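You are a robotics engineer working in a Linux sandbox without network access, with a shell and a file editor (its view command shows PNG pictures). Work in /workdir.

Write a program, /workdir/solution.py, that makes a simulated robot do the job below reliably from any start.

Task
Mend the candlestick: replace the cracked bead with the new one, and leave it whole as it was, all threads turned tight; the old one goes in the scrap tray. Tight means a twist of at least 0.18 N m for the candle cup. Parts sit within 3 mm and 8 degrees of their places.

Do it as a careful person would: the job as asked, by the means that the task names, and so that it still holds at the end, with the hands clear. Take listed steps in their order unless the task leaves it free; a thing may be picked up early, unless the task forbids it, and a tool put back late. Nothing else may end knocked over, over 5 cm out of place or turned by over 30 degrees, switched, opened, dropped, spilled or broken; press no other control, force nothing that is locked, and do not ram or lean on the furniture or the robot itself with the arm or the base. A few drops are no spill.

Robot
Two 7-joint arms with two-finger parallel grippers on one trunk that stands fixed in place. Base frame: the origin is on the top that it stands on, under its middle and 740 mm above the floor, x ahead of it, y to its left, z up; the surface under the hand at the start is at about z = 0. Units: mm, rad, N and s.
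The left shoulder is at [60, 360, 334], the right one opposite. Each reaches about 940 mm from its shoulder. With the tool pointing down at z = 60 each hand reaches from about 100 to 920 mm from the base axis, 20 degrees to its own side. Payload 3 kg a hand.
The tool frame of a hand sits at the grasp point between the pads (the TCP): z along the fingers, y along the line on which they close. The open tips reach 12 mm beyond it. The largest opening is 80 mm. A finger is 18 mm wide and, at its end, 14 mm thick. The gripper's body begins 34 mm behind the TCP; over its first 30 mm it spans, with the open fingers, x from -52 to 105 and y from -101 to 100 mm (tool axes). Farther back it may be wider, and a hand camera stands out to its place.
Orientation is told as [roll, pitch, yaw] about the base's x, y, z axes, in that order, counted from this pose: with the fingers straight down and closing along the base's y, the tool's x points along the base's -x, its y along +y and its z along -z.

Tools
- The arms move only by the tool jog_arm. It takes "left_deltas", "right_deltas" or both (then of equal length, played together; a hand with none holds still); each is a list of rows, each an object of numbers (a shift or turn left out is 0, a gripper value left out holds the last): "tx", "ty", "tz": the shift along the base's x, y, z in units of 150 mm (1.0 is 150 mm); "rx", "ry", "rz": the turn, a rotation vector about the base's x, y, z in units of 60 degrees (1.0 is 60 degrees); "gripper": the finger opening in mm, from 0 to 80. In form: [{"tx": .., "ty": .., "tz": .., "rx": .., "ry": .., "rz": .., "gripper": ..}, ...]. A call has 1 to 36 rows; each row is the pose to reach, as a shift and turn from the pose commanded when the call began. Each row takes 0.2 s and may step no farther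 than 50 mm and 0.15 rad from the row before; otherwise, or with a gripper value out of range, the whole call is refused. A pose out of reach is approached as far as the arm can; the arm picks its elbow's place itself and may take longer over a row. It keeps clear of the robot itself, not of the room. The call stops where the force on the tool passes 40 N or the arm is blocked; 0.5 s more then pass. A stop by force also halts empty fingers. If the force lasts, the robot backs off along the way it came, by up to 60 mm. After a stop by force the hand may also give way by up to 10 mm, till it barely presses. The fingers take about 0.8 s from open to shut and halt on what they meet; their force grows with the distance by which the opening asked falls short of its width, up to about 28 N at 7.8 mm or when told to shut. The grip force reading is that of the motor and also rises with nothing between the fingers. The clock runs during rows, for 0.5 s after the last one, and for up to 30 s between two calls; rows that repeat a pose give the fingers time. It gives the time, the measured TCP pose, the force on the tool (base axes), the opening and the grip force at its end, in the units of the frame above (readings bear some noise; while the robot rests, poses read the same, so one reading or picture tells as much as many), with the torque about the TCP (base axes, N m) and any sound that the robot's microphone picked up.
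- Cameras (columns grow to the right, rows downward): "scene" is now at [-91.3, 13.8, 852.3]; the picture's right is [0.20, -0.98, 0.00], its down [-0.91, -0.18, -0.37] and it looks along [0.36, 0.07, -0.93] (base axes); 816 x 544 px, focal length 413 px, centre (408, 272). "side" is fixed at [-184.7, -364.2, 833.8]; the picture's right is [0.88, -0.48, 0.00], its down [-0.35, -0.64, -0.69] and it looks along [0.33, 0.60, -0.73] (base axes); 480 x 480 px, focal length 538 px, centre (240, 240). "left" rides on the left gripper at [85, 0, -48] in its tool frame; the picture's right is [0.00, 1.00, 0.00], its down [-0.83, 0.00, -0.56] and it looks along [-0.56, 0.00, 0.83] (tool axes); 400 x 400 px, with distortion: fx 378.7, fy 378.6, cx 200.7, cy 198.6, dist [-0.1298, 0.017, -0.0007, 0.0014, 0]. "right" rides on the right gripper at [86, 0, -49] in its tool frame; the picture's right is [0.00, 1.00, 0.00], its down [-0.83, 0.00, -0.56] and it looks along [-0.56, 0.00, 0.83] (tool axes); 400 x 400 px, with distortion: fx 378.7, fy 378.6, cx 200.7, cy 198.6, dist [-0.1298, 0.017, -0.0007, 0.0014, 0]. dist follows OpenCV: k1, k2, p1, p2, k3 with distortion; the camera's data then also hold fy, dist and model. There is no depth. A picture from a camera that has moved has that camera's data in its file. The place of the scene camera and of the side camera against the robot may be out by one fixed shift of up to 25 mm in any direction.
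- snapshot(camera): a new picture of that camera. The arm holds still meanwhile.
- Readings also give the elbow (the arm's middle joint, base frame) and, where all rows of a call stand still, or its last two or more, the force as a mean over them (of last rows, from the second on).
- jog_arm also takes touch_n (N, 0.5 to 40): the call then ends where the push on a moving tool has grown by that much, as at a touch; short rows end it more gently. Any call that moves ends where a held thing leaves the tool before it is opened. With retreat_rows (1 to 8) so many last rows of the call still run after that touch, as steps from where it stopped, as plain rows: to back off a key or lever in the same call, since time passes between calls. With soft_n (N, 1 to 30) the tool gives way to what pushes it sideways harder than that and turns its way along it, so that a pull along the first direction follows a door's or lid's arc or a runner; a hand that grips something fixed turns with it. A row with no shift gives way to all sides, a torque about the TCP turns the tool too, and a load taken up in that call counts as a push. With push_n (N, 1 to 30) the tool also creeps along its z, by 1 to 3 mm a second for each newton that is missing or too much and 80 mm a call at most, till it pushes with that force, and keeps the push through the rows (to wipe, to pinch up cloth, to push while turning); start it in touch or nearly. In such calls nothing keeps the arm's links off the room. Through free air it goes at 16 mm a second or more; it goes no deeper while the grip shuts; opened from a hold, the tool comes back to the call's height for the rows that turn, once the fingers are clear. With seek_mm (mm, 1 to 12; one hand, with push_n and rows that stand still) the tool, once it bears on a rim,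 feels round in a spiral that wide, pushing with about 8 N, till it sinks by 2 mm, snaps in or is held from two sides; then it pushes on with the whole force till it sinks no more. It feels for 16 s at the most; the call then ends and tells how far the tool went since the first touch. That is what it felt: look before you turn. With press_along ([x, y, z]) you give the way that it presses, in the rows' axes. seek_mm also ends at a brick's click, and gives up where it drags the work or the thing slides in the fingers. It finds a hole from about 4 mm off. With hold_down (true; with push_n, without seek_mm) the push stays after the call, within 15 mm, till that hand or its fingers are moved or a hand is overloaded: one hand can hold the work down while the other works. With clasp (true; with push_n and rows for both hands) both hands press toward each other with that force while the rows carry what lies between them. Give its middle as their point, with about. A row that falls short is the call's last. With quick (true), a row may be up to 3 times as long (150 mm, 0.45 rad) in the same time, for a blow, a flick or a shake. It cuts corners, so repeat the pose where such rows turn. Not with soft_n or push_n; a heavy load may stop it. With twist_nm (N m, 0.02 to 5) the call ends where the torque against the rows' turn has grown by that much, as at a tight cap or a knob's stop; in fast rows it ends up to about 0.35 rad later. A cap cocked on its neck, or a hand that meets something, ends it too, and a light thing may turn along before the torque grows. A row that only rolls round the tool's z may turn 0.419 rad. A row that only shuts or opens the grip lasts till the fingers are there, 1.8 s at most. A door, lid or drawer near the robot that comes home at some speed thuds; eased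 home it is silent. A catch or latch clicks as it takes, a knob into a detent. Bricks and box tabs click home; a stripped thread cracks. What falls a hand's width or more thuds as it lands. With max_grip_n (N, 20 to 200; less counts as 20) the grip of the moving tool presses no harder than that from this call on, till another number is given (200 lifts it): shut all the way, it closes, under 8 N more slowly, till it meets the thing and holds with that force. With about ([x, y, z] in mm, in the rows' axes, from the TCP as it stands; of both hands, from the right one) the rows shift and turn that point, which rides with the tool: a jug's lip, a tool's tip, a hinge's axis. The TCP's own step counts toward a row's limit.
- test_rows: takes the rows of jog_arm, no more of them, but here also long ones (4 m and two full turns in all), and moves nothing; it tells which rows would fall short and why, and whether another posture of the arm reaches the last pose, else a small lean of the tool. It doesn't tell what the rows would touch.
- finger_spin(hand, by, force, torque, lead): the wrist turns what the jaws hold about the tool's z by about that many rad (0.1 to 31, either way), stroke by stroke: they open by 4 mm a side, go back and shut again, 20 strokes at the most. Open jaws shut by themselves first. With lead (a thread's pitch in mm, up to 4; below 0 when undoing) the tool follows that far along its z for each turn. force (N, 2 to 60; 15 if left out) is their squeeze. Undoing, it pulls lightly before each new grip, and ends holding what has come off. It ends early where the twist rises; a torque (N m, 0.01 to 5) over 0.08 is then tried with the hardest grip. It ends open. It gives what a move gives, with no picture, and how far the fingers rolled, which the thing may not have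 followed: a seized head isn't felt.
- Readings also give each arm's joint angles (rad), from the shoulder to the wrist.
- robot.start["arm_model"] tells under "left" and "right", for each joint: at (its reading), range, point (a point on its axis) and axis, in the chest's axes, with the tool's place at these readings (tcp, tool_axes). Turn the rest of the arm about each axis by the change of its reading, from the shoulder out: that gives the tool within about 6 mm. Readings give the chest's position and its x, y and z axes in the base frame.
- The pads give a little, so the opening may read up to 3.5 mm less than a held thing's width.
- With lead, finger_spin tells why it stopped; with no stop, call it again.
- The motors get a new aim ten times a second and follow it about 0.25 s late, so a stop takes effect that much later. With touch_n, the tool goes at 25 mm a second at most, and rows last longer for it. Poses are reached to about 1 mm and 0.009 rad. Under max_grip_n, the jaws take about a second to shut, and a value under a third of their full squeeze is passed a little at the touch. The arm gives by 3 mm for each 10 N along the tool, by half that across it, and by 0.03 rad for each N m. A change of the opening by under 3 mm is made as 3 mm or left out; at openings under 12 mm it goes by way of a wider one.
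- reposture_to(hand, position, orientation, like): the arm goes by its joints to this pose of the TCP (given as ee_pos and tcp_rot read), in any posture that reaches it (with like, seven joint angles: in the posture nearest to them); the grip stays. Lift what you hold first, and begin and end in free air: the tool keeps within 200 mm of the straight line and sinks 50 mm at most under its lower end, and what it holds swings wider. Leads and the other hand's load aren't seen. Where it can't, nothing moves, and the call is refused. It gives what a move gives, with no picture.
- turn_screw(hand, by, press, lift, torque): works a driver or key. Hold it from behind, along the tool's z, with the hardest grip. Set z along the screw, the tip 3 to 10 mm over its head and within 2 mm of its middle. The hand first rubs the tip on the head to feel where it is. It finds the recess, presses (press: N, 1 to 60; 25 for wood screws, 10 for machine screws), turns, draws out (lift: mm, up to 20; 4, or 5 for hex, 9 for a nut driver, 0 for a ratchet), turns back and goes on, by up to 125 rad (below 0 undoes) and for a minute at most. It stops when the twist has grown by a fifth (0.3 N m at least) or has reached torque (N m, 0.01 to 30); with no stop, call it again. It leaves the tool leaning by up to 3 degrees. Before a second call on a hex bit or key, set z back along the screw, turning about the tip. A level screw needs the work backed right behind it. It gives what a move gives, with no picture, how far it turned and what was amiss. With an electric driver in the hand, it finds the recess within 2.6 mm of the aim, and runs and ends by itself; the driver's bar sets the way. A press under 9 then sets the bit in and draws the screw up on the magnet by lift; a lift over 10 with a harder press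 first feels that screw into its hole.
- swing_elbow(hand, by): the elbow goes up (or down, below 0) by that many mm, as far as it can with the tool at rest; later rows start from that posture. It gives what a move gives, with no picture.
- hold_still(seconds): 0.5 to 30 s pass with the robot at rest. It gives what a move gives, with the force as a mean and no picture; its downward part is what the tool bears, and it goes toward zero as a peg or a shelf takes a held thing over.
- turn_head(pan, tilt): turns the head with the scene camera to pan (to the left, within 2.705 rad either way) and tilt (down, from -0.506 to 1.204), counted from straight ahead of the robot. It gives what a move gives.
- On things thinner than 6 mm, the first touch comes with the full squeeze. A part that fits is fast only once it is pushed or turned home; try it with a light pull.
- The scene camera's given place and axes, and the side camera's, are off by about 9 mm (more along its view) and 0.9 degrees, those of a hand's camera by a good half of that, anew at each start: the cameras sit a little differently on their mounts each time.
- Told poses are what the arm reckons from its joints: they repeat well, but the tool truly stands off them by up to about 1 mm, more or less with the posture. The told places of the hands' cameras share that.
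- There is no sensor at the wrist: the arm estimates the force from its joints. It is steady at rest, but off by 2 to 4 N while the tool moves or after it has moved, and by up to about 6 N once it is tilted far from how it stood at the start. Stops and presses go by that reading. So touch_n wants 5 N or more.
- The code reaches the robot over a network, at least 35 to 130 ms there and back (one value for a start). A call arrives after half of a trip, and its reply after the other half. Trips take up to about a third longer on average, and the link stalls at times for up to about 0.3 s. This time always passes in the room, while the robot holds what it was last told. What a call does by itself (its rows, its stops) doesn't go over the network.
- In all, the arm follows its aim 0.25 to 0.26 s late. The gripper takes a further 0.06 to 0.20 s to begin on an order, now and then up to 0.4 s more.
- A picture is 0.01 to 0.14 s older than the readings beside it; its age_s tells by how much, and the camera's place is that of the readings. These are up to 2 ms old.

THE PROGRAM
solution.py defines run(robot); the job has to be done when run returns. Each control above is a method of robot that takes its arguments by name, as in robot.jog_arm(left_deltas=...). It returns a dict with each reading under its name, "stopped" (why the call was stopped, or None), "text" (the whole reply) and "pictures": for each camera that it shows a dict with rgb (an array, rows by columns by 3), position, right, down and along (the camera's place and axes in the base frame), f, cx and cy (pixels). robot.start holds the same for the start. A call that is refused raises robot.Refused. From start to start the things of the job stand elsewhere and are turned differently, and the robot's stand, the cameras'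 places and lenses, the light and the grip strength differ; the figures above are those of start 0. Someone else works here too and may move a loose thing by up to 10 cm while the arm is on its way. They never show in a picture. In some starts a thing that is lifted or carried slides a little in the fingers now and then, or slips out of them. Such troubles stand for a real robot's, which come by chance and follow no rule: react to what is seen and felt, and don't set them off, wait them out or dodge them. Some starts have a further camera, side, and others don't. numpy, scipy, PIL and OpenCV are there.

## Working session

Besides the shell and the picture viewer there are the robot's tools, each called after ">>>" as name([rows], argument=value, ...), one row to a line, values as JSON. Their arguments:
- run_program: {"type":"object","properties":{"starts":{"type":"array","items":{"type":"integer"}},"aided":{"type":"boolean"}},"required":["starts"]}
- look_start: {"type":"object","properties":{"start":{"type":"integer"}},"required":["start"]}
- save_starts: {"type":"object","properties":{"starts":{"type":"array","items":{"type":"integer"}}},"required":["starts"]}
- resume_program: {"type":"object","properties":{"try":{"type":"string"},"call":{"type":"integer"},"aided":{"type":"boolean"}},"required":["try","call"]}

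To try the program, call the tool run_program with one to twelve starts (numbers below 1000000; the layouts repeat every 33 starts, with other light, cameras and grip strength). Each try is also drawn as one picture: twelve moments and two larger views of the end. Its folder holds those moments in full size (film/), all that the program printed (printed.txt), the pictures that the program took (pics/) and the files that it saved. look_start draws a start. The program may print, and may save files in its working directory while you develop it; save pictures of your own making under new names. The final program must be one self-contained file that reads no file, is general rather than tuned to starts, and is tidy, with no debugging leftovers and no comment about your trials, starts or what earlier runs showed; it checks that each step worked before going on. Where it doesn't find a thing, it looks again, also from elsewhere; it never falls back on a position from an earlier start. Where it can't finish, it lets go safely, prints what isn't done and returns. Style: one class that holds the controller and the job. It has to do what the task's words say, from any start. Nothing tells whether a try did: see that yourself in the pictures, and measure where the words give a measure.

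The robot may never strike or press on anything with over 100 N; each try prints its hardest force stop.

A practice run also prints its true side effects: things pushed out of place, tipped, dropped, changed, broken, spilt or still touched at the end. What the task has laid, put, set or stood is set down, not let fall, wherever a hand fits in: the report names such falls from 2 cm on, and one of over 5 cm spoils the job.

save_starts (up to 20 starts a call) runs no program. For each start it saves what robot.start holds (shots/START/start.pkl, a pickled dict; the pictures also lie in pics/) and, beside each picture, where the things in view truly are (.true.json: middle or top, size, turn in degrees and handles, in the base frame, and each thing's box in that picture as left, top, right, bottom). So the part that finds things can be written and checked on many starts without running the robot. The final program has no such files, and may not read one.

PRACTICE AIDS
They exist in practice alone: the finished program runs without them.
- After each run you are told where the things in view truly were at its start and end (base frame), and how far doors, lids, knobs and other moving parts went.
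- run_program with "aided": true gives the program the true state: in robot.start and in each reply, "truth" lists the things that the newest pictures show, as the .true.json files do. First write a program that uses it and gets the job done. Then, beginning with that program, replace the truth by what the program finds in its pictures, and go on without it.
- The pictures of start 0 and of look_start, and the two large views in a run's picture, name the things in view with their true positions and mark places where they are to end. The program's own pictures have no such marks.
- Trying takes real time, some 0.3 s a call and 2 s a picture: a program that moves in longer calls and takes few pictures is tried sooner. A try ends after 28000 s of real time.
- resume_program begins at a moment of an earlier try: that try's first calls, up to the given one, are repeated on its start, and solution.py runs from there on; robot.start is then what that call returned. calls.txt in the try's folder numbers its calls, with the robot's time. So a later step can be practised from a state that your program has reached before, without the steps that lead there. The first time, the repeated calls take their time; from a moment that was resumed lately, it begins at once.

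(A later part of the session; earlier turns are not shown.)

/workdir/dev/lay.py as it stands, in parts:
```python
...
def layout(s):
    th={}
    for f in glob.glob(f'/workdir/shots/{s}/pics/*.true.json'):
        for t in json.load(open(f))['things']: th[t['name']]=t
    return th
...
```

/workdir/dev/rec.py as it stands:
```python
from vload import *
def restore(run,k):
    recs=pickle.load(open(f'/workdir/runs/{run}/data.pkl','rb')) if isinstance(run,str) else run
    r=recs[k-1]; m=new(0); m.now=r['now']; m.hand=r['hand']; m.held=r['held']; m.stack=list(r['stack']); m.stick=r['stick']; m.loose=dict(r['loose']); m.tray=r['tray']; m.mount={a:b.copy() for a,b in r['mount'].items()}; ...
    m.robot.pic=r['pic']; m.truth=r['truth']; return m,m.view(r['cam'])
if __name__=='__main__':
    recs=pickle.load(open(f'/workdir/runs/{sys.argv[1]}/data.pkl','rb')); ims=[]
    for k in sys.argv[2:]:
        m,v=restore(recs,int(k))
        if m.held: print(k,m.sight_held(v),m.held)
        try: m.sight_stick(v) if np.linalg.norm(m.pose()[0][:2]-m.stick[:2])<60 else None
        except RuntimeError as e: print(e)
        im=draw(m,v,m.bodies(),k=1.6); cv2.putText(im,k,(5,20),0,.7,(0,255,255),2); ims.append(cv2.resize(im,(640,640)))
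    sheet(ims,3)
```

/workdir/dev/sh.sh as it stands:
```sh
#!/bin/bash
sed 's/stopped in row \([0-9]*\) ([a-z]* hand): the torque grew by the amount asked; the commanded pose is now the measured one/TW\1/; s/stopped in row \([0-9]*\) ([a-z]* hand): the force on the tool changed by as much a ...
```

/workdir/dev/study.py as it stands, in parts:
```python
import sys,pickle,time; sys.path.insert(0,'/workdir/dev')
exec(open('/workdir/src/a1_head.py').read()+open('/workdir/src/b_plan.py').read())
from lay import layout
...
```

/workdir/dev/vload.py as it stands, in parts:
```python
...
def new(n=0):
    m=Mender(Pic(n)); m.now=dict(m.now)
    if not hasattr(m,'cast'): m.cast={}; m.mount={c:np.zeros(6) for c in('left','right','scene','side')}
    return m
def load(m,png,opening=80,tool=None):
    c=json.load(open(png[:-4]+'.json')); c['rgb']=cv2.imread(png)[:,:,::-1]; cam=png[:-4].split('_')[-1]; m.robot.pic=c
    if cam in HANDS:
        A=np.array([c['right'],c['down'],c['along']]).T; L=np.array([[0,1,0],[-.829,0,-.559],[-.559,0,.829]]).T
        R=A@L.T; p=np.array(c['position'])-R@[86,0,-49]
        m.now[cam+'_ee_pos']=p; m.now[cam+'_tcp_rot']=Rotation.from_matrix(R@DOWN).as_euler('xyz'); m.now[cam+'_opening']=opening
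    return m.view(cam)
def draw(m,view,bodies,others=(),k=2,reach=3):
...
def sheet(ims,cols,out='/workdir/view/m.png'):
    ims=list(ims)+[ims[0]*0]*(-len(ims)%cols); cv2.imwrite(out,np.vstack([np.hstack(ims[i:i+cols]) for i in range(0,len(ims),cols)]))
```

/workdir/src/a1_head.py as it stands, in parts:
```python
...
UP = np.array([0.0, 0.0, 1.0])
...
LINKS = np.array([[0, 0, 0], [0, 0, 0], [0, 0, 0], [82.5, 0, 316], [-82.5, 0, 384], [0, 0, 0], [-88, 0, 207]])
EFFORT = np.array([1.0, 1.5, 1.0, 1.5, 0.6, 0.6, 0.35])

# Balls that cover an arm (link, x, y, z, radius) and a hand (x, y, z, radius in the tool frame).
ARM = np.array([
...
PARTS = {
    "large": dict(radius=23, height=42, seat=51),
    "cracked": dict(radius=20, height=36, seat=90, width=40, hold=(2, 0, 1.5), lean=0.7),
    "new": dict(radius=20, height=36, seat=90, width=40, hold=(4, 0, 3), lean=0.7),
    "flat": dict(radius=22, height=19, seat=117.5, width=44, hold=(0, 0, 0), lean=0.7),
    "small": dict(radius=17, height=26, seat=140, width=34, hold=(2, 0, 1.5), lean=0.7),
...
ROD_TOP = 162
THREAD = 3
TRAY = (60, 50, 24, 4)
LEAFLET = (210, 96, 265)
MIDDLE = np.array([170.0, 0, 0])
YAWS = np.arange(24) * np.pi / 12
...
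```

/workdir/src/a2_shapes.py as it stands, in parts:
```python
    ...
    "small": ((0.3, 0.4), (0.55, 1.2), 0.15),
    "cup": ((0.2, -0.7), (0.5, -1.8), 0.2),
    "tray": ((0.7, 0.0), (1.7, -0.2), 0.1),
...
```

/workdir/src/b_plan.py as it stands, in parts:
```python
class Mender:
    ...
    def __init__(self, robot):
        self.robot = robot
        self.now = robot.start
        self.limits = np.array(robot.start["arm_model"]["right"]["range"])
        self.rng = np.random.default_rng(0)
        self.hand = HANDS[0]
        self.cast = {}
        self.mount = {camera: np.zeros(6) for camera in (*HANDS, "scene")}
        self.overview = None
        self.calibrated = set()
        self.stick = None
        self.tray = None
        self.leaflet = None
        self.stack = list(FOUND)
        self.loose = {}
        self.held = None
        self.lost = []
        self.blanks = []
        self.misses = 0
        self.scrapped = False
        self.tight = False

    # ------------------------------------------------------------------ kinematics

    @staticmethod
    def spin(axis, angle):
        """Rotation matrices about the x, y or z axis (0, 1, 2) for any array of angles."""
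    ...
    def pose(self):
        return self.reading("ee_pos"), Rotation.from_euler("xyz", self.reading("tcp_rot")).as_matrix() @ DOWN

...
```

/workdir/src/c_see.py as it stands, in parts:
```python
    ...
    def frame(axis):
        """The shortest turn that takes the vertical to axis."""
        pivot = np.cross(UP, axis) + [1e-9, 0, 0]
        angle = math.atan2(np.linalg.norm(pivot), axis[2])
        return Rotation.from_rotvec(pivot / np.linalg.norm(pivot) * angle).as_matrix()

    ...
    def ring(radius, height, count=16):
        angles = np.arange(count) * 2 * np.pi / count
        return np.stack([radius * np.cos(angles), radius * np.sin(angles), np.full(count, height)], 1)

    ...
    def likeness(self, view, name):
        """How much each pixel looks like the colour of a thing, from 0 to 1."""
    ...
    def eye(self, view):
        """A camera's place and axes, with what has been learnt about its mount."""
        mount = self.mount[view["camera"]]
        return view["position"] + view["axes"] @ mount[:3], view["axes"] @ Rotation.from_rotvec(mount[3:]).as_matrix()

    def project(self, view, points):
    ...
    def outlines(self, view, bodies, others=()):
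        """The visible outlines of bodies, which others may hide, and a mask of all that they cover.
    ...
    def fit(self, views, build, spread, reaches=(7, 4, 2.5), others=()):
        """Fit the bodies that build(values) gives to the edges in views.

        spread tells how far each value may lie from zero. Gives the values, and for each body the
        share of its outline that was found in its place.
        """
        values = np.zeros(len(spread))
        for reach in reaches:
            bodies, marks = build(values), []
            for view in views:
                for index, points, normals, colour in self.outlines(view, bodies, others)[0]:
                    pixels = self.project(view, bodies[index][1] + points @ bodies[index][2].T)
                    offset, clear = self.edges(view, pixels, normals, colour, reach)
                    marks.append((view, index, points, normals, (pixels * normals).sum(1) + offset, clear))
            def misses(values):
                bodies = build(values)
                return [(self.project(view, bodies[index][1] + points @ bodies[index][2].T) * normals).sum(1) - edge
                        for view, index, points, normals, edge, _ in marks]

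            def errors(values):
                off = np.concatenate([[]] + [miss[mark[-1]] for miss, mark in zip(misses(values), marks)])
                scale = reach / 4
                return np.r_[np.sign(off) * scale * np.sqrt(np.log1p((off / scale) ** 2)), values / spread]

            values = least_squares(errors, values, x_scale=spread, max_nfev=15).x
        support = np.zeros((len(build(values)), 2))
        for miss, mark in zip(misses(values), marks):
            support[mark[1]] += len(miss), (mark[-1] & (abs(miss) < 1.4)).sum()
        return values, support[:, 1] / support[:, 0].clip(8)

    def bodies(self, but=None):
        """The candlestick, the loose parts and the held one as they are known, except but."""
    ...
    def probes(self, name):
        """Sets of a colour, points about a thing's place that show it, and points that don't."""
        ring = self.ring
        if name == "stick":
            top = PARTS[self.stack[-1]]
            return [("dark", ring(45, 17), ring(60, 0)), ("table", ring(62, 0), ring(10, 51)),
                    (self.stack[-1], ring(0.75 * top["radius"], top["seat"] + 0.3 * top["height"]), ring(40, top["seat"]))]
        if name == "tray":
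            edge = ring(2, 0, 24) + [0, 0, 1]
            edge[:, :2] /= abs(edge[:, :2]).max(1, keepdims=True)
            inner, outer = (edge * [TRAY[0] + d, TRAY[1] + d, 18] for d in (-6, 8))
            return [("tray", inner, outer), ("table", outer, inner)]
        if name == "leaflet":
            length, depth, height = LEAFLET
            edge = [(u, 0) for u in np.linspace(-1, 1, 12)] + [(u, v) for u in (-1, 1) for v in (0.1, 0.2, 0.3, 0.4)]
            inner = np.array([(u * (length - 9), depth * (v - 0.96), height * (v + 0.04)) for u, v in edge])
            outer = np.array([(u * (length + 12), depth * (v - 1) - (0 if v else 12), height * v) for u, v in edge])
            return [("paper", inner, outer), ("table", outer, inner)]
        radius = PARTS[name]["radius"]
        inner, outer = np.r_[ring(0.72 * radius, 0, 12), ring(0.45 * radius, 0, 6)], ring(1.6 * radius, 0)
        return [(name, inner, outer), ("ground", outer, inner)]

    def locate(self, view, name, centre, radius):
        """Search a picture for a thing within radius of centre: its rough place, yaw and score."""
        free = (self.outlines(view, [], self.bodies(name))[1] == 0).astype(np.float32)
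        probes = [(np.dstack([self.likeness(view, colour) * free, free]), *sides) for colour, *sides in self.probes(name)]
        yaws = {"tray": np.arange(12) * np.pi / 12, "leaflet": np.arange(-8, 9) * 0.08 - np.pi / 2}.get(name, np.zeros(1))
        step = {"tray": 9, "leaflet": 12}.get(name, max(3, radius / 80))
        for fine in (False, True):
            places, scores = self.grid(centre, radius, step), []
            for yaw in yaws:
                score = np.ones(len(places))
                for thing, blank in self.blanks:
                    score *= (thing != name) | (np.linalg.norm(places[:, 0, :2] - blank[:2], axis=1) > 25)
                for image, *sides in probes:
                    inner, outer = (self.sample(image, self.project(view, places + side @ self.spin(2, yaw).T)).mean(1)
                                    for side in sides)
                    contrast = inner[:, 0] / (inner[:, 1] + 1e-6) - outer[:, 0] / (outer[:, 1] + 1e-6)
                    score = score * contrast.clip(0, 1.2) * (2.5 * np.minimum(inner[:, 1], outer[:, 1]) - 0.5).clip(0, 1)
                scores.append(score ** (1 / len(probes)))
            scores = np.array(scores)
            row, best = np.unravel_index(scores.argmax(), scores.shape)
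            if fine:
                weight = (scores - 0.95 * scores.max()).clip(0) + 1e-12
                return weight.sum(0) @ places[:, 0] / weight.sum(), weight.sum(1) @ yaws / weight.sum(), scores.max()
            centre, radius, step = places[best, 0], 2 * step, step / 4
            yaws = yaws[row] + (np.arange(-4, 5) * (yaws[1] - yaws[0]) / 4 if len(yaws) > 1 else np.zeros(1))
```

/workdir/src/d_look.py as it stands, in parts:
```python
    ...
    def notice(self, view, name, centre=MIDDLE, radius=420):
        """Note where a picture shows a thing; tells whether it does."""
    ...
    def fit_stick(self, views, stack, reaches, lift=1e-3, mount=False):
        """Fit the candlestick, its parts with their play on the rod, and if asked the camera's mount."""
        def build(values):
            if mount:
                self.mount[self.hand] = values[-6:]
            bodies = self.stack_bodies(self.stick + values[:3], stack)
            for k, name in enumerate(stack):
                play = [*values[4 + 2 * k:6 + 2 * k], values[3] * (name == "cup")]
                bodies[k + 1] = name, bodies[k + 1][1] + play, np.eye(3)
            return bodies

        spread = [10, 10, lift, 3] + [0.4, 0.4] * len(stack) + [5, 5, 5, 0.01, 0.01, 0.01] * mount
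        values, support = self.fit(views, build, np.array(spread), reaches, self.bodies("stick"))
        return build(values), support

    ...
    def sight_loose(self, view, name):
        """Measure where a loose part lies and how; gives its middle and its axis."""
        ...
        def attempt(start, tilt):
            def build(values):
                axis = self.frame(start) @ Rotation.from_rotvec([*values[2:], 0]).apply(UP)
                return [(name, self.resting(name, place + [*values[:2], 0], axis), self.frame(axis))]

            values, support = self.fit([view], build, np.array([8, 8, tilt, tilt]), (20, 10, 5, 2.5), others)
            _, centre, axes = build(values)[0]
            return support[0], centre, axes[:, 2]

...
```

```bash
cd /workdir && bash dev/sh.sh 019_start0 250 | grep -E "^(rel|STEP|FIRM|open|q after)|push_n': 11.*\[.*yaw (-0|0)" | cut -c1-200 | head -70
```

```text
[12] {'push_n': 11} p[266.5,126.0,182.1] yaw -0.27 F[2.5,-5.5,11.7] M[-0.01,0.24,0.11] op 29.7 [1.25,0.162,-0.079,2.288,0.005,0.696,1.435] None  foot [266,125,81] y-120 t0 cup [266,126,176] y178 t0
rel -62.0
q after regrip [ 0.881  0.162  0.288  2.295 -0.072  0.691 -1.66 ]
[19] {'push_n': 11} p[266.4,125.0,182.4] yaw -0.26 F[0.6,-4.7,11.6] M[-0.2,0.22,0.12] op 29.7 [1.115,0.159,0.054,2.292,-0.023,0.693,1.447] None  foot [266,125,81] y-120 t0 cup [266,125,175] y-2 t0
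rel 118.0
q after regrip [ 0.764  0.173  0.405  2.29  -0.101  0.7   -1.642]
[27] {'push_n': 11} p[266.2,125.5,182.4] yaw -0.26 F[-0.7,-5.5,9.5] M[0.02,-0.07,0.05] op 29.7 [1.025,0.161,0.145,2.293,-0.031,0.689,1.447] None  foot [266,125,81] y-120 t0 cup [266,125,174] y178 t0
rel -62.0
q after regrip [ 0.677  0.176  0.49   2.295 -0.129  0.691 -1.623]
[35] {'push_n': 11} p[266.0,125.7,182.4] yaw -0.26 F[-2.7,-3.9,13.4] M[-0.38,0.02,0.04] op 29.7 [0.962,0.161,0.208,2.295,-0.058,0.688,1.466] None  foot [266,125,81] y-120 t0 cup [266,125,174] y-2 t0
rel 118.0
q after regrip [ 0.611  0.187  0.56   2.29  -0.159  0.703 -1.602]
[43] {'push_n': 11} p[266.0,125.1,182.3] yaw -0.26 F[1.6,-3.7,9.6] M[-0.05,0.48,0.22] op 29.7 [0.913,0.164,0.257,2.292,-0.072,0.695,1.477] None  foot [266,125,81] y-120 t0 cup [266,125,173] y178 t0
rel -62.0
q after regrip [ 0.562  0.192  0.609  2.292 -0.176  0.698 -1.587]
[51] {'push_n': 11} p[266.0,126.1,182.5] yaw -0.26 F[2.3,-4.5,9.3] M[-0.18,0.24,-0.08] op 29.7 [0.885,0.166,0.286,2.293,-0.091,0.689,1.496] None  foot [265,125,81] y-121 t0 cup [265,126,173] y-2 t0
rel 119.0
STEP rel 115.0 foot -121.0 M 0.1
STEP rel 112.0 foot -121.0 M 0.16
STEP rel 108.0 foot -121.0 M 0.15
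STEP rel 106.0 foot -122.0 M 0.17
STEP rel 103.0 foot -122.0 M 0.29
STEP rel 99.0 foot -122.0 M 0.25
STEP rel 97.0 foot -123.0 M 0.44
STEP rel 94.0 foot -123.0 M 0.39
STEP rel 90.0 foot -123.0 M 0.4
STEP rel 88.0 foot -124.0 M 0.34
STEP rel 85.0 foot -125.0 M 0.25
STEP rel 82.0 foot -125.0 M 0.35
STEP rel 80.0 foot -126.0 M 0.34
STEP rel 77.0 foot -126.0 M 0.47
STEP rel 76.0 foot -126.0 M 0.62
STEP rel 75.0 foot -126.0 M 0.54
open M 0.28 75.0
FIRM push 11 0.06 F 12.0 rel 69.0 foot -6.0 before 0.11 end 0.5 open 0.15
FIRM push 11 0.06 F 10.8 rel 68.0 foot -9.0 before 0.06 end 0.43 open 0.11
FIRM push 11 0.2 F 10.2 rel 68.0 foot -18.0 before 0.2 end 0.35 open 0.03
FIRM push 11 0.2 F 7.6 rel 68.0 foot -18.0 before 0.23 end 0.39 open 0.11
FIRM push 14 0.06 F 12.6 rel 67.0 foot 355.0 before 0.43 end 0.6 open 0.28
FIRM push 14 0.2 F 8.2 rel 67.0 foot -21.0 before 0.21 end 0.23 open 0.05
FIRM push 17 0.06 F 14.6 rel 67.0 foot -4.0 before 0.13 end 0.46 open 0.34
FIRM push 17 0.2 F 13.7 rel 64.0 foot -10.0 before 0.21 end 0.45 open 0.09
FIRM push 20 0.06 F 15.0 rel 63.0 foot -1.0 before 0.25 end 0.54 open 0.24
FIRM push 20 0.2 F 13.7 rel 63.0 foot -12.0 before 0.09 end 0.47 open 0.13
FIRM push 8 0.06 F 5.8 rel 62.0 foot -20.0 before 0.08 end 0.37 open 0.18
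FIRM push 8 0.2 F 4.9 rel 62.0 foot -21.0 before 0.1 end 0.06 open -0.04
```

```bash
cd /workdir && bash dev/sh.sh 016_start22 230 | grep -A22 -m2 "park ()" | tail -32; python3 -c "
import pickle;s=pickle.load(open('shots/0/start.pkl','rb'));print(s['arm_model']['right']['range'],s['arm_model']['left']['range'])"; cat dev/vload.py
```

```text
fit [0.16,1.96,-0.0,1.43,-0.13,-0.34,-0.08,-0.36,0.08,-0.28,0.24,-0.01,-0.24,0.21] support [0.88,1.0,1.0,0.86,1.0,0.06]
[92] picture 11 right
locate cup ([293.37,59.06,20.0],0.00,0.60) true [301,60,20] y-153 t0
[92] t=136 cpu=12 take_bead (small) right
entered row 23 q [1.13,0.26,-0.12,2.15,0.79,1.12,0.78] p [242.9,131.5,190.4] t=139
[94] picture 12 right
fit [-0.35,1.16,-0.0,0.0,0.0,0.0,-0.0,-0.0,0.47,0.05,0.54,0.05] support [1.0,0.0,0.0,1.0,0.93,0.56]
stick [202.68,143.71,-0.0] top [203.21,143.75,140.0] true [204,144,81] y-119 t0 [204,144,140] y-119 t0
--
[99] t=147 cpu=12 park () right
entered row 118 q [1.25,0.22,-0.05,2.66,1.96,0.57,0.37] p [170.4,24.0,63.0] t=151
[102] picture 13 right
fit [-0.07,-0.47,-1.65,-0.01,-0.04] support [0.78]
held True (small,[-1.01,-0.47,3.18],[0.68,-0.0,-0.74]) world [169.38,24.88,59.91] tilt 2.6 true [170,25,59] y-164 t4
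[103] {'touch_n': 14} p[153.7,54.6,25.8] yaw -1.05 F[1.8,-0.6,2.1] M[-0.08,0.05,0.33] op 32.2 None 
[104] {'touch_n': 10} p[150.5,58.7,19.3] yaw -1.04 F[0.7,-1.1,2.3] M[0.15,-0.09,0.29] op 32.2 None 
[105] {'touch_n': 6} p[151.0,59.2,17.7] yaw -1.04 F[0.9,-1.1,2.8] M[0.09,-0.1,0.23] op 32.2 TOUCH3
[108] picture 14 right
locate small ([149.22,61.85,13.0],0.00,0.87) true [151,62,13] y-163 t0
fit [1.14,0.19,-0.0,-0.0] support [0.78]
loose small ([150.36,62.04,13.0],[-0.0,0.0,1.0]) true [151,62,13] y-163 t0
[108] t=158 cpu=16 take_bead (flat) right
entered row 22 q [0.91,0.21,0.14,2.3,0.93,0.88,0.87] p [235.6,124.7,171.8] t=165
[111] picture 15 right
fit [0.08,0.05,0.0,0.0,0.0,0.0,0.0,0.0,0.46,0.01] support [1.0,0.0,0.0,0.99,0.25]
stick [202.76,143.75,0.0] top [203.22,143.77,117.5] true [204,144,81] y-119 t0 [204,144,118] y-119 t0
[113] {'touch_n': 10} p[203.6,143.5,125.2] yaw -0.52 F[1.0,0.5,2.1] M[-0.06,-0.12,0.26] op 64.2 None 
seized (flat,[-5.25,0.0,6.56],[0.64,-0.0,-0.76]) op 42.8 grip 25.0 true [203,143,118] y-119 t0 foot [204,144,81] y-119 t0
[119] t=176 cpu=17 park () right
entered row 97 q [1.11,1.12,0.17,1.01,0.28,1.57,0.63] p [214.1,289.7,64.0] t=182
[123] picture 16 right
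fit [0.4,0.53,-0.43,0.0,-0.08] support [0.91]
[[-2.86234, 2.86234], [-1.72788, 1.72788], [-2.86234, 2.86234], [0.10472, 3.03687], [-2.86234, 2.86234], [-0.57596, 3.12414], [-3.64774, 2.07694]] [[-2.86234, 2.86234], [-1.72788, 1.72788], [-2.86234, 2.86234], [0.10472, 3.03687], [-2.86234, 2.86234], [-0.57596, 3.12414], [-3.64774, 2.07694]]
import sys,pickle,time,json,glob; sys.path.insert(0,'/workdir/dev')
import os
SRC=''.join(open(f).read() for f in sorted(glob.glob('/workdir/src/*.py')))
exec(SRC)
class Pic:
    class Refused(Exception): pass
    def __init__(s,n=0): s.start=pickle.load(open(f'/workdir/shots/{n}/start.pkl','rb'))
    def snapshot(s,camera): return {'pictures':{camera:s.pic}}
def new(n=0):
    m=Mender(Pic(n)); m.now=dict(m.now)
    if not hasattr(m,'cast'): m.cast={}; m.mount={c:np.zeros(6) for c in('left','right','scene','side')}
    return m
def load(m,png,opening=80,tool=None):
    c=json.load(open(png[:-4]+'.json')); c['rgb']=cv2.imread(png)[:,:,::-1]; cam=png[:-4].split('_')[-1]; m.robot.pic=c
    if cam in HANDS:
        A=np.array([c['right'],c['down'],c['along']]).T; L=np.array([[0,1,0],[-.829,0,-.559],[-.559,0,.829]]).T
        R=A@L.T; p=np.array(c['position'])-R@[86,0,-49]
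        m.now[cam+'_ee_pos']=p; m.now[cam+'_tcp_rot']=Rotation.from_matrix(R@DOWN).as_euler('xyz'); m.now[cam+'_opening']=opening
    return m.view(cam)
def draw(m,view,bodies,others=(),k=2,reach=3):
    im=cv2.resize(np.ascontiguousarray((255*(view['rgb'][:,:,::-1]/255)**.8).astype(np.uint8)),None,fx=k,fy=k,interpolation=cv2.INTER_CUBIC)
    for i,pts,n,col in m.outlines(view,bodies,others)[0]:
        uv=m.project(view,bodies[i][1]+pts@bodies[i][2].T); off,ok=m.edges(view,uv,n,col,reach)
        for p,nn,o,g in zip(uv,n,off,ok):
            q=((p+.5)*k-.5); e=((p+nn*o*5+.5)*k-.5)
            if g: cv2.line(im,tuple(np.round(q).astype(int)),tuple(np.round(e).astype(int)),(255,255,0),1)
            cv2.circle(im,tuple(np.round(q).astype(int)),1,(0,255,0) if g and abs(o)<1.2 else (0,0,255),-1)
    return im
def sheet(ims,cols,out='/workdir/view/m.png'):
    ims=list(ims)+[ims[0]*0]*(-len(ims)%cols); cv2.imwrite(out,np.vstack([np.hstack(ims[i:i+cols]) for i in range(0,len(ims),cols)]))
```

```bash
cd /workdir && cat dev/t7.py | head -40; cat dev/lay.py | head -20; ls shots | wc -l
```

```text
from vload import *
from lay import layout
for n in range(40):
    m=new(n); th=layout(n); v=load(m,f'/workdir/shots/{n}/pics/000_scene.png'); t0=time.time()
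    O=np.array([150.,0,0]); S=np.array([*th['candle cup']['centre'][:2],0])
    p,_,sc=m.locate(v,'stick',O,350); m.stick=p; off=p-S
    out=f'{n:2d} S {off[:2].round()} {sc:.2f}'
    p,_,sc=m.locate(v,'new',O+18*UP,400); out+=f' | B {(p-th["bead"]["centre"]-off)[:2].round()} {sc:.2f}'
    t=th['scrap tray']; p,y,sc=m.locate(v,'tray',O,400); out+=f' | T {(p-(t.get("top") or t["centre"])-off)[:2].round()} {(math.degrees(y)-t["yaw"]+90)%180-90:.0f} {sc:.2f}'
    t=th.get('candlestick leaflet'); p,y,sc=m.locate(v,'leaflet',np.array([450.,50,0]),300)
    out+=f' | L {(p-t["centre"]-off)[:2].round()} {(math.degrees(y)-t["yaw"]+90)%180-90:.0f} {sc:.2f}' if t else f' | L none {sc:.2f}'
    out+=' | false '+' '.join(f'{m.locate(v,k,O+15*UP,400)[2]:.2f}' for k in ('flat','small','cup'))
    print(out,m.cast['scene'].round(2),round(time.time()-t0,1),flush=True)
import json,pickle,glob,numpy as np
def layout(s):
    th={}
    for f in glob.glob(f'/workdir/shots/{s}/pics/*.true.json'):
        for t in json.load(open(f))['things']: th[t['name']]=t
    return th
if __name__=='__main__':
    for s in range(33):
        th=layout(s); st=pickle.load(open(f'/workdir/shots/{s}/start.pkl','rb'))
        g=lambda n: (tuple(int(v) for v in (th[n].get('centre') or th[n].get('top'))[:2]),int(th[n]['yaw'])) if n in th else None
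        print(s,'C',g('candle cup') and g('candle cup')[0],'B',g('bead') and g('bead')[0],'T',g('scrap tray'),'L',g('candlestick leaflet'),[n for n in th if n not in('candle cup','bead','scrap tray','candlestick leaflet','small bead','flat bead','large bead','cracked bead','candlestick foot')],'side' in st['pictures'],np.round(st['head pan, tilt'],2))
40
```

```bash
cd /workdir/dev && python3 - <<'E'
import re
p='/workdir/src/a2_shapes.py'; s=open(p).read()
s=s.replace('"cup": ((0.2, -0.7), (0.5, -1.8), 0.2),','"cup": ((0.35, -0.75), (0.55, -1.6), 0.22),')
open(p,'w').write(s)
E
cat > t12.py <<'E'
from vload import *
from lay import layout
ims=[]
for n in range(0,40):
    m=new(n); th=layout(n); v=load(m,f'/workdir/shots/{n}/pics/000_scene.png')
    S=np.array([*th['candle cup']['centre'][:2],0]); m.notice(v,'stick'); m.notice(v,'leaflet',np.array([450.,50,0]),300)
    out=[]
    for k in ('flat','small','cup'):
        p,_,sc=m.locate(v,k,MIDDLE+15*UP,420); out.append(f'{k} {p[:2].round()} {sc:.2f}')
        if sc>0.45:
            u=m.project(v,p).round().astype(int); im=cv2.copyMakeBorder(v['rgb'][:,:,::-1].astype(np.uint8),40,40,40,40,0)[u[1]:u[1]+80,u[0]:u[0]+80]
            im=cv2.resize(im,(160,160)); cv2.putText(im,f'{n} {k} {sc:.2f}',(2,12),0,.45,(0,255,255),1); ims.append(im)
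    print(n,out,flush=True)
sheet(ims,8)
E
python3 t12.py | tail -12
```

```text
28 ['flat [339. 139.] 0.34', 'small [348.  41.] 0.11', 'cup [ 420. -167.] 0.66']
29 ['flat [350. 290.] 0.34', 'small [363. 188.] 0.14', 'cup [445.  -9.] 0.81']
30 ['flat [285.  65.] 0.35', 'small [291. -38.] 0.16', 'cup [ 356. -249.] 0.64']
31 ['flat [361. 144.] 0.33', 'small [367.  36.] 0.14', 'cup [ 438. -178.] 0.76']
32 ['flat [406. 362.] 0.34', 'small [378. 264.] 0.13', 'cup [376.  59.] 0.63']
33 ['flat [413. 393.] 0.33', 'small [402. 290.] 0.16', 'cup [437.  82.] 0.74']
34 ['flat [302. 167.] 0.34', 'small [319.  65.] 0.17', 'cup [ 409. -134.] 0.64']
35 ['flat [369.  76.] 0.35', 'small [362. -30.] 0.18', 'cup [ 407. -253.] 0.59']
36 ['flat [342. 254.] 0.31', 'small [358. 152.] 0.13', 'cup [447. -43.] 0.81']
37 ['flat [347. 258.] 0.36', 'small [324. 158.] 0.16', 'cup [331. -52.] 0.63']
38 ['flat [408. 202.] 0.34', 'small [407.  98.] 0.18', 'cup [ 465. -109.] 0.72']
39 ['flat [348. 380.] 0.36', 'small [328. 276.] 0.13', 'cup [344.  64.] 0.74']
```

View /workdir/view/m.png

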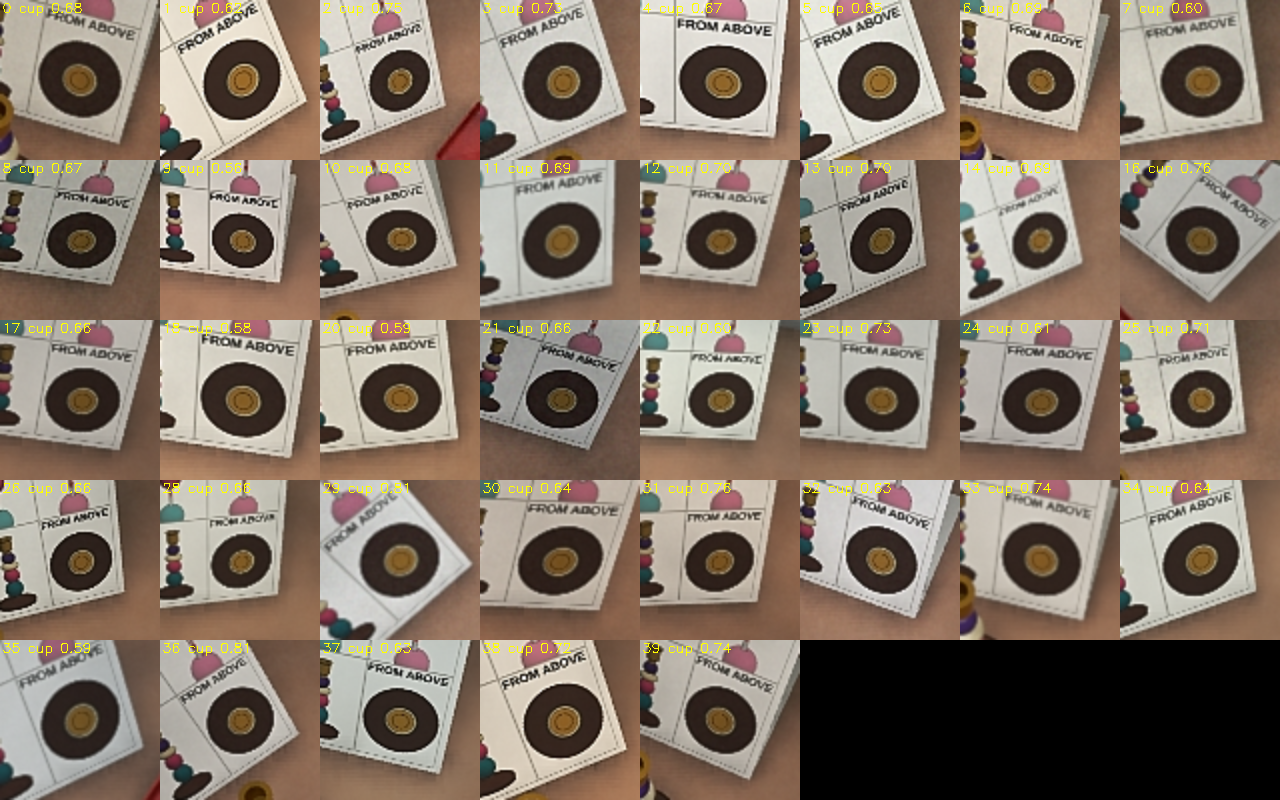

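```bash
cd /workdir && cp -r src src_ctx3 && python3 - <<'E'
def sub(path, old, new, count=1):
    s=open(path).read()
    assert s.count(old)>=1, (path, old)
    open(path,'w').write(s.replace(old,new) if count==0 else s.replace(old,new,count))
B,C,D,E_='src/b_plan.py','src/c_see.py','src/d_look.py','src/e_job.py'
sub(B,'''        self.rng = np''','''        self.limits[3, 0] = ELBOW_BEND
        self.rng = np''')
sub('src/a1_head.py','''EFFORT = np.array([1.0, 1.5, 1.0, 1.5, 0.6, 0.6, 0.35])
''','''EFFORT = np.array([1.0, 1.5, 1.0, 1.5, 0.6, 0.6, 0.35])
ELBOW_BEND = 0.9
''')
sub('src/a1_head.py','THREAD = 3\n','THREAD = 3\nTIGHT = 0.18\n')
sub(B,'''        self.misses = 0
        self.scrapped = False
        self.tight = False
''','''        self.misses = 0
        self.swap = False
        self.wound = (THREAD + 0.45) * 2 * np.pi
        self.seat = None
        self.twists = []
        self.scrapped = False
        self.tight = False
''')
sub(C,'''        spread tells how far each value may lie from zero. Gives the values, and for each body the
        share of its outline that was found in its place.
''','''        spread tells how far each value may lie from zero. Gives the values, for each body the share
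        of its outline that was found in its place, and a merit by which to compare fits.
''')
sub(C,'''        support = np.zeros((len(build(values)), 2))
        for miss, mark in zip(misses(values), marks):
            support[mark[1]] += len(miss), (mark[-1] & (abs(miss) < 1.4)).sum()
        return values, support[:, 1] / support[:, 0].clip(8)
''','''        sought, found = np.zeros((2, len(build(values))))
        for miss, mark in zip(misses(values), marks):
            sought[mark[1]] += len(miss)
            found[mark[1]] += (mark[-1] & (abs(miss) < 1.4)).sum()
        return values, found / sought.clip(8), (found - 0.4 * sought).sum()
''')
sub(C,'''        free = (self.outlines(view, [], self.bodies(name))[1] == 0).astype(np.float32)
''','''        free = (self.outlines(view, [], self.bodies(name))[1] == 0).astype(np.float32)
        if name in PARTS and self.leaflet is not None:
            tent = np.array([(u, v, 1 - abs(v)) for u in np.linspace(-1, 1, 15) for v in np.linspace(-1, 1, 15)]) * LEAFLET
            pixels = self.project(view, tent @ self.spin(2, self.leaflet[2]).T + [*self.leaflet[:2], 0])
            cv2.fillConvexPoly(free, cv2.convexHull(pixels.round().astype(np.int32)), 0)
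''')
sub(C,'''        inner, outer = np.r_[ring(0.72 * radius, 0, 12), ring(0.45 * radius, 0, 6)], ring(1.6 * radius, 0)
''','''        inner, outer = np.r_[ring(0.72 * radius, 0, 12), ring(0.45 * radius, 0, 6)], ring(34, 0)
''')
sub(D,"values, support = self.fit(views, build, np.array(spread), reaches, self.bodies(\"stick\"))","values, support, _ = self.fit(views, build, np.array(spread), reaches, self.bodies(\"stick\"))")
s=open(D).read()
i=s.index("            values, support = self.fit([view], build, np.array([8, 8, tilt")
s=s[:i]+'''            values, support, merit = self.fit([view], build, np.array([8, 8, tilt, tilt]), (20, 10, 5, 2.5), others)
            _, centre, axes = build(values)[0]
            return merit, support[0], centre, axes[:, 2]

        best = attempt(UP, 1e-4)
        if best[1] < 0.8:
            starts = [self.spin(2, yaw) @ self.spin(1, tilt) @ UP for yaw in YAWS[::2] for tilt in (0.5, 0.95, 1.5)]
            tilted = max((attempt(start, 0.3) for start in starts), key=lambda found: found[0])
            best = tilted if tilted[0] > best[0] + 5 and tilted[3][2] < 0.98 else best
        if best[1] < 0.45:
            self.miss(name, place)
        self.loose[name] = best[2:]
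        return best[2:]

    def sight_held(self, view):
        """Measure how the held part sits between the fingers; tells whether it could be made out."""
        (name, centre, axis), (place, turn) = self.held, self.pose()

        def attempt(sag, tilt):
            def posed(values):
                return centre + values[:3] - sag * UP @ turn, Rotation.from_rotvec([*values[3:], 0]).apply(axis)

            def build(values):
                middle, along = posed(values)
                return [(name, place + turn @ middle, self.frame(turn @ along))]

            values, support, merit = self.fit([view], build, np.array([2, 1, 2, tilt / 10, tilt]), (12, 6, 3, 2.5))
            return merit, support[0], *posed(values)

        best = attempt(0, 1e-4)
        for tilt, margin in ((1e-4, 3), (0.15, 8)):
            other = max((attempt(sag, tilt) for sag in (-3, 0, 3, 6, 10)), key=lambda found: found[0])
            if other[0] > best[0] + margin and (tilt < 0.1 or other[3] @ axis < math.cos(0.07)):
                best = other
        if best[1] > 0.5:
            self.held = name, *best[2:]
        return best[1] > 0.5
'''
open(D,'w').write(s)
E
cat > dev/t13.py <<'E'
from rec import *
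T={"new": "bead", "cracked": "cracked bead", "flat": "flat bead", "small": "small bead", "cup": "candle cup"}
for run in sys.argv[1:]:
    recs=pickle.load(open(f'/workdir/runs/{run}/data.pkl','rb'))
    for k in range(1,len(recs)+1):
        if recs[k-1]['cam']=='scene': continue
        m,v=restore(recs,k); t0=time.time()
        if m.held:
            h0=m.held; ok=m.sight_held(v); p,R=m.pose(); t=m.truth[T[h0[0]]]
            print(run,k,'held',h0[0],ok,'shift',(m.held[1]-h0[1]).round(1),'dtilt %.1f'%math.degrees(math.acos(min(1,m.held[2]@h0[2]))),'err',(p+R@m.held[1]-t['centre']).round(1),'tilt %.1f'%math.degrees(math.acos(min(1,(R@m.held[2])[2]))),t['tilt'],'%.1fs'%(time.time()-t0))
            continue
        for name in list(m.loose):
            if np.linalg.norm(m.loose[name][0]-m.pose()[0])<75:
                t=m.truth[T[name]]; sc=m.locate(v,name,m.loose[name][0]*[1,1,0]+PARTS[name]['height']/2*UP,130)[2]
                try: c,a=m.sight_loose(v,name); print(run,k,'loose',name,'score %.2f'%sc,'err',(c-t['centre']).round(1),'tilt %.0f'%math.degrees(math.acos(min(1,a[2]))),t['tilt'],'%.1fs'%(time.time()-t0))
                except RuntimeError as e: print(run,k,'loose',name,sc,e)
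E
cd dev && python3 t13.py 016_start0 016_start5 016_start22 | cut -c5-
```

```text
start0 7 held cup True shift [-1.5 -0.6 -1.3] dtilt 0.0 err [-0.   1.   1.4] tilt 0.4 0 1.0s
start0 8 held cup True shift [-1.9 -0.  -0.5] dtilt 0.0 err [-0.6  0.6  1.3] tilt 0.3 0 1.0s
start0 9 loose cup score 0.62 err [-0.6  1.2  0. ] tilt 0 0 0.2s
start0 11 held small True shift [0.1 0.3 1.1] dtilt 0.0 err [-0.6  0.3 -0.6] tilt 0.1 0 0.8s
start0 12 loose small score 0.70 err [-0.7  0.9  0. ] tilt 0 0 0.2s
start0 14 held flat True shift [1.1 0.1 0.2] dtilt 0.0 err [0.3 0.3 0.1] tilt 0.2 1 0.7s
start0 15 loose flat score 0.75 err [-0.1  0.8 -0.5] tilt 0 0 0.1s
start0 17 held cracked True shift [ 0.7  0.2 -0.6] dtilt 0.0 err [0.3 0.8 0.7] tilt 0.2 1 0.9s
start0 18 held cracked True shift [ 0.1  0.4 -0.7] dtilt 0.0 err [-0.1  0.9  0.1] tilt 0.3 1 0.9s
start0 19 loose cracked score 0.92 err [-0.1  0.6  0. ] tilt 0 0 0.2s
start0 20 loose new score 0.83 err [-0.3  0.1  0. ] tilt 0 0 0.1s
start0 21 loose new score 0.77 err [-0.6  0.   0. ] tilt 0 0 0.1s
start0 22 held new True shift [-1.5 -0.3 -1.6] dtilt 0.0 err [-0.9  1.2  0.4] tilt 0.1 1 0.9s
start0 24 loose flat score 0.93 err [ 0.2  1.3 -0.5] tilt 0 0 0.1s
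start0 25 held flat True shift [ 0.4 -0.7  0.2] dtilt 0.0 err [-0.5  0.8 -0. ] tilt 0.1 0 0.7s
start0 27 loose small score 0.70 err [-0.9  1.   0. ] tilt 0 0 0.1s
start0 28 held small True shift [ 0.  -0.7 -1. ] dtilt 0.0 err [-0.9  0.7  0.9] tilt 0.1 0 0.9s
start0 29 held small True shift [ 0.7  0.3 -0.8] dtilt 0.0 err [-0.5  0.6  1.6] tilt 0.3 2 0.9s
start0 30 held small True shift [ 1.  -0.3 -0.6] dtilt 0.0 err [-1.2  0.4  0.4] tilt 0.2 1 0.8s
start0 32 loose cup 0.7027826132122221 the candle cup isn't where it was
start0 33 held cup True shift [ 1.   0.  -0.9] dtilt 0.0 err [-0.9  0.7  1. ] tilt 0.2 0 0.8s
start0 34 held cup True shift [ 0.2 -0.3  0.1] dtilt 0.0 err [-0.4  0.2  0.9] tilt 0.2 0 0.8s
start5 7 held cup True shift [-0.5 -0.3 -0.4] dtilt 0.0 err [-0.3 -1.1  1.4] tilt 0.2 0 0.8s
start5 8 held cup True shift [-0.6 -0.3 -0.8] dtilt 0.0 err [-0.  -0.1  1.1] tilt 0.1 1 0.7s
start5 9 loose cup 0.7241876854796242 the candle cup isn't where it was
start5 11 held small True shift [-1.4 -0.1  0.6] dtilt 0.0 err [-0.2 -1.3 -1.3] tilt 0.1 0 0.8s
start5 12 loose small score 0.87 err [-0.6 -0.1  0. ] tilt 0 0 3.4s
start5 14 held flat True shift [-0.1  0.  -0.4] dtilt 0.0 err [ 0.1 -0.8  0.1] tilt 0.2 1 0.7s
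start5 15 loose flat score 0.90 err [-0.2 -0.6 -0.5] tilt 0 0 0.1s
start5 17 held cracked True shift [ 2.1 -0.7  0. ] dtilt 0.0 err [-0.1 -0.6  1.6] tilt 0.2 1 0.8s
start5 18 loose cracked score 0.75 err [-0.  -1.2  0. ] tilt 0 0 0.2s
start5 19 loose new score 0.79 err [-0.4 -0.6  0. ] tilt 0 0 0.1s
start5 20 held new True shift [-0.4 -0.2 -0.3] dtilt 0.0 err [-0.4 -1.2  0.6] tilt 0.1 0 0.7s
start5 22 loose flat score 0.92 err [-0.2 -0.9 -0.5] tilt 0 0 0.2s
start5 23 held flat True shift [ 0.4 -0.3 -0.4] dtilt 0.0 err [-0.2 -0.7  0.6] tilt 0.2 1 0.8s
start5 25 loose small score 0.86 err [ 0.6 -0.2  0. ] tilt 0 0 0.2s
start5 26 loose small score 0.95 err [0. 0. 0.] tilt 0 0 0.1s
start5 27 held small True shift [-1.   0.3  0.7] dtilt 0.0 err [-0.2 -0.3 -1.2] tilt 0.2 0 0.8s
start5 28 held small True shift [ 1.3 -0.  -1.6] dtilt 0.0 err [-0.2 -0.5  1.9] tilt 0.1 5 0.9s
start5 29 held small True shift [ 1.8 -0.5 -1.3] dtilt 0.0 err [-0.3 -0.8  2.6] tilt 0.3 4 0.9s
start5 31 loose cup score 0.70 err [-0.2 -1.   0. ] tilt 0 0 0.2s
start5 32 held cup True shift [ 1.2  0.2 -0.4] dtilt 0.0 err [ 0.8 -0.5  1. ] tilt 0.2 0 0.7s
start22 7 held cup True shift [ 1.3 -0.4 -2.4] dtilt 0.0 err [1.5 2.  4. ] tilt 0.2 0 0.9s
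start22 8 held cup True shift [0.3 0.2 3.3] dtilt 0.0 err [-1.1  0.8  0.6] tilt 0.2 0 0.9s
start22 9 loose cup score 0.76 err [-0.3  0.8  0. ] tilt 0 0 0.1s
start22 13 held small True shift [-1.8 -0.3  0. ] dtilt 0.0 err [-0.4 -0.2 -1.5] tilt 0.2 4 1.0s
start22 14 loose small score 0.84 err [-0.6  0.   0. ] tilt 0 0 0.2s
start22 16 held flat True shift [ 0.4  0.5 -0.4] dtilt 0.0 err [-0.4 -0.   0.2] tilt 0.1 0 0.9s
start22 17 held flat True shift [ 1.  -0.1 -1.4] dtilt 0.0 err [-0.   0.9  2.5] tilt 0.2 5 1.0s
start22 18 held flat True shift [-1.2  0.1  1.1] dtilt 0.0 err [-0.2  0.7 -1.3] tilt 0.3 4 1.0s
start22 19 held flat True shift [-1.4  0.   1.1] dtilt 0.0 err [-0.5  0.5 -1.2] tilt 0.2 5 1.0s
start22 20 held flat True shift [ 1.6 -0.  -1.4] dtilt 0.0 err [ 0.  -0.   1.6] tilt 0.2 4 1.0s
start22 21 held flat True shift [-1.5 -0.1  1.7] dtilt 0.0 err [-0.5  0.7 -1.5] tilt 0.2 5 0.9s
start22 22 held flat True shift [ 1.2 -0.2 -1.1] dtilt 0.0 err [0.2 0.1 1.6] tilt 0.3 5 1.0s
start22 23 held flat True shift [-1.1  0.   1. ] dtilt 0.0 err [-0.5  0.2 -1.8] tilt 0.1 5 1.0s
start22 24 held flat True shift [ 1.2  0.2 -1.6] dtilt 0.0 err [-0.6  0.6  2.8] tilt 0.1 4 1.0s
start22 25 held flat True shift [-0.8  0.   0.9] dtilt 0.0 err [-0.7  0.5 -1.6] tilt 0.3 4 1.0s
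start22 26 held flat True shift [ 1.4  0.1 -1.5] dtilt 0.0 err [-0.5  0.6  3. ] tilt 0.3 5 1.0s
start22 27 held flat True shift [-1.4 -0.5  1.3] dtilt 0.0 err [-0.3  0.1 -0.9] tilt 0.2 5 1.0s
start22 28 held flat True shift [-1.1  0.5  1.1] dtilt 0.0 err [-0.6  0.4 -1. ] tilt 0.3 5 1.0s
start22 29 held flat True shift [-0.4 -0.1  0.5] dtilt 0.0 err [-0.6  0.5 -0.2] tilt 0.2 4 1.0s
```

```bash
cd /workdir/dev && cat > t14.py <<'E'
from rec import *
ims=[]
for run,k in (('016_start0',32),('016_start5',9),('016_start22',9)):
    m,v=restore(run,k); t=m.truth['candle cup']['centre']
    p,_,sc=m.locate(v,'cup',m.loose['cup'][0],130); print(p-t,sc)
    im=draw(m,v,[('cup',p,np.eye(3))],k=1); L=cv2.cvtColor((m.likeness(v,'cup')*255).astype(np.uint8),cv2.COLOR_GRAY2BGR)
    G=cv2.cvtColor((m.likeness(v,'ground')*255).astype(np.uint8),cv2.COLOR_GRAY2BGR)
    ims+=[im,L,G]
sheet(ims,3)
E
python3 t14.py
```

```text
[1.10761113e+01 4.06665707e+00 1.43186385e-05] 0.7027826132122221
[ 1.66178296e+00 -1.36371667e+01  1.06581410e-14] 0.7241876854796242
[ 6.61757534e+00  9.97843601e-01 -7.10542736e-15] 0.7597270986467849
```

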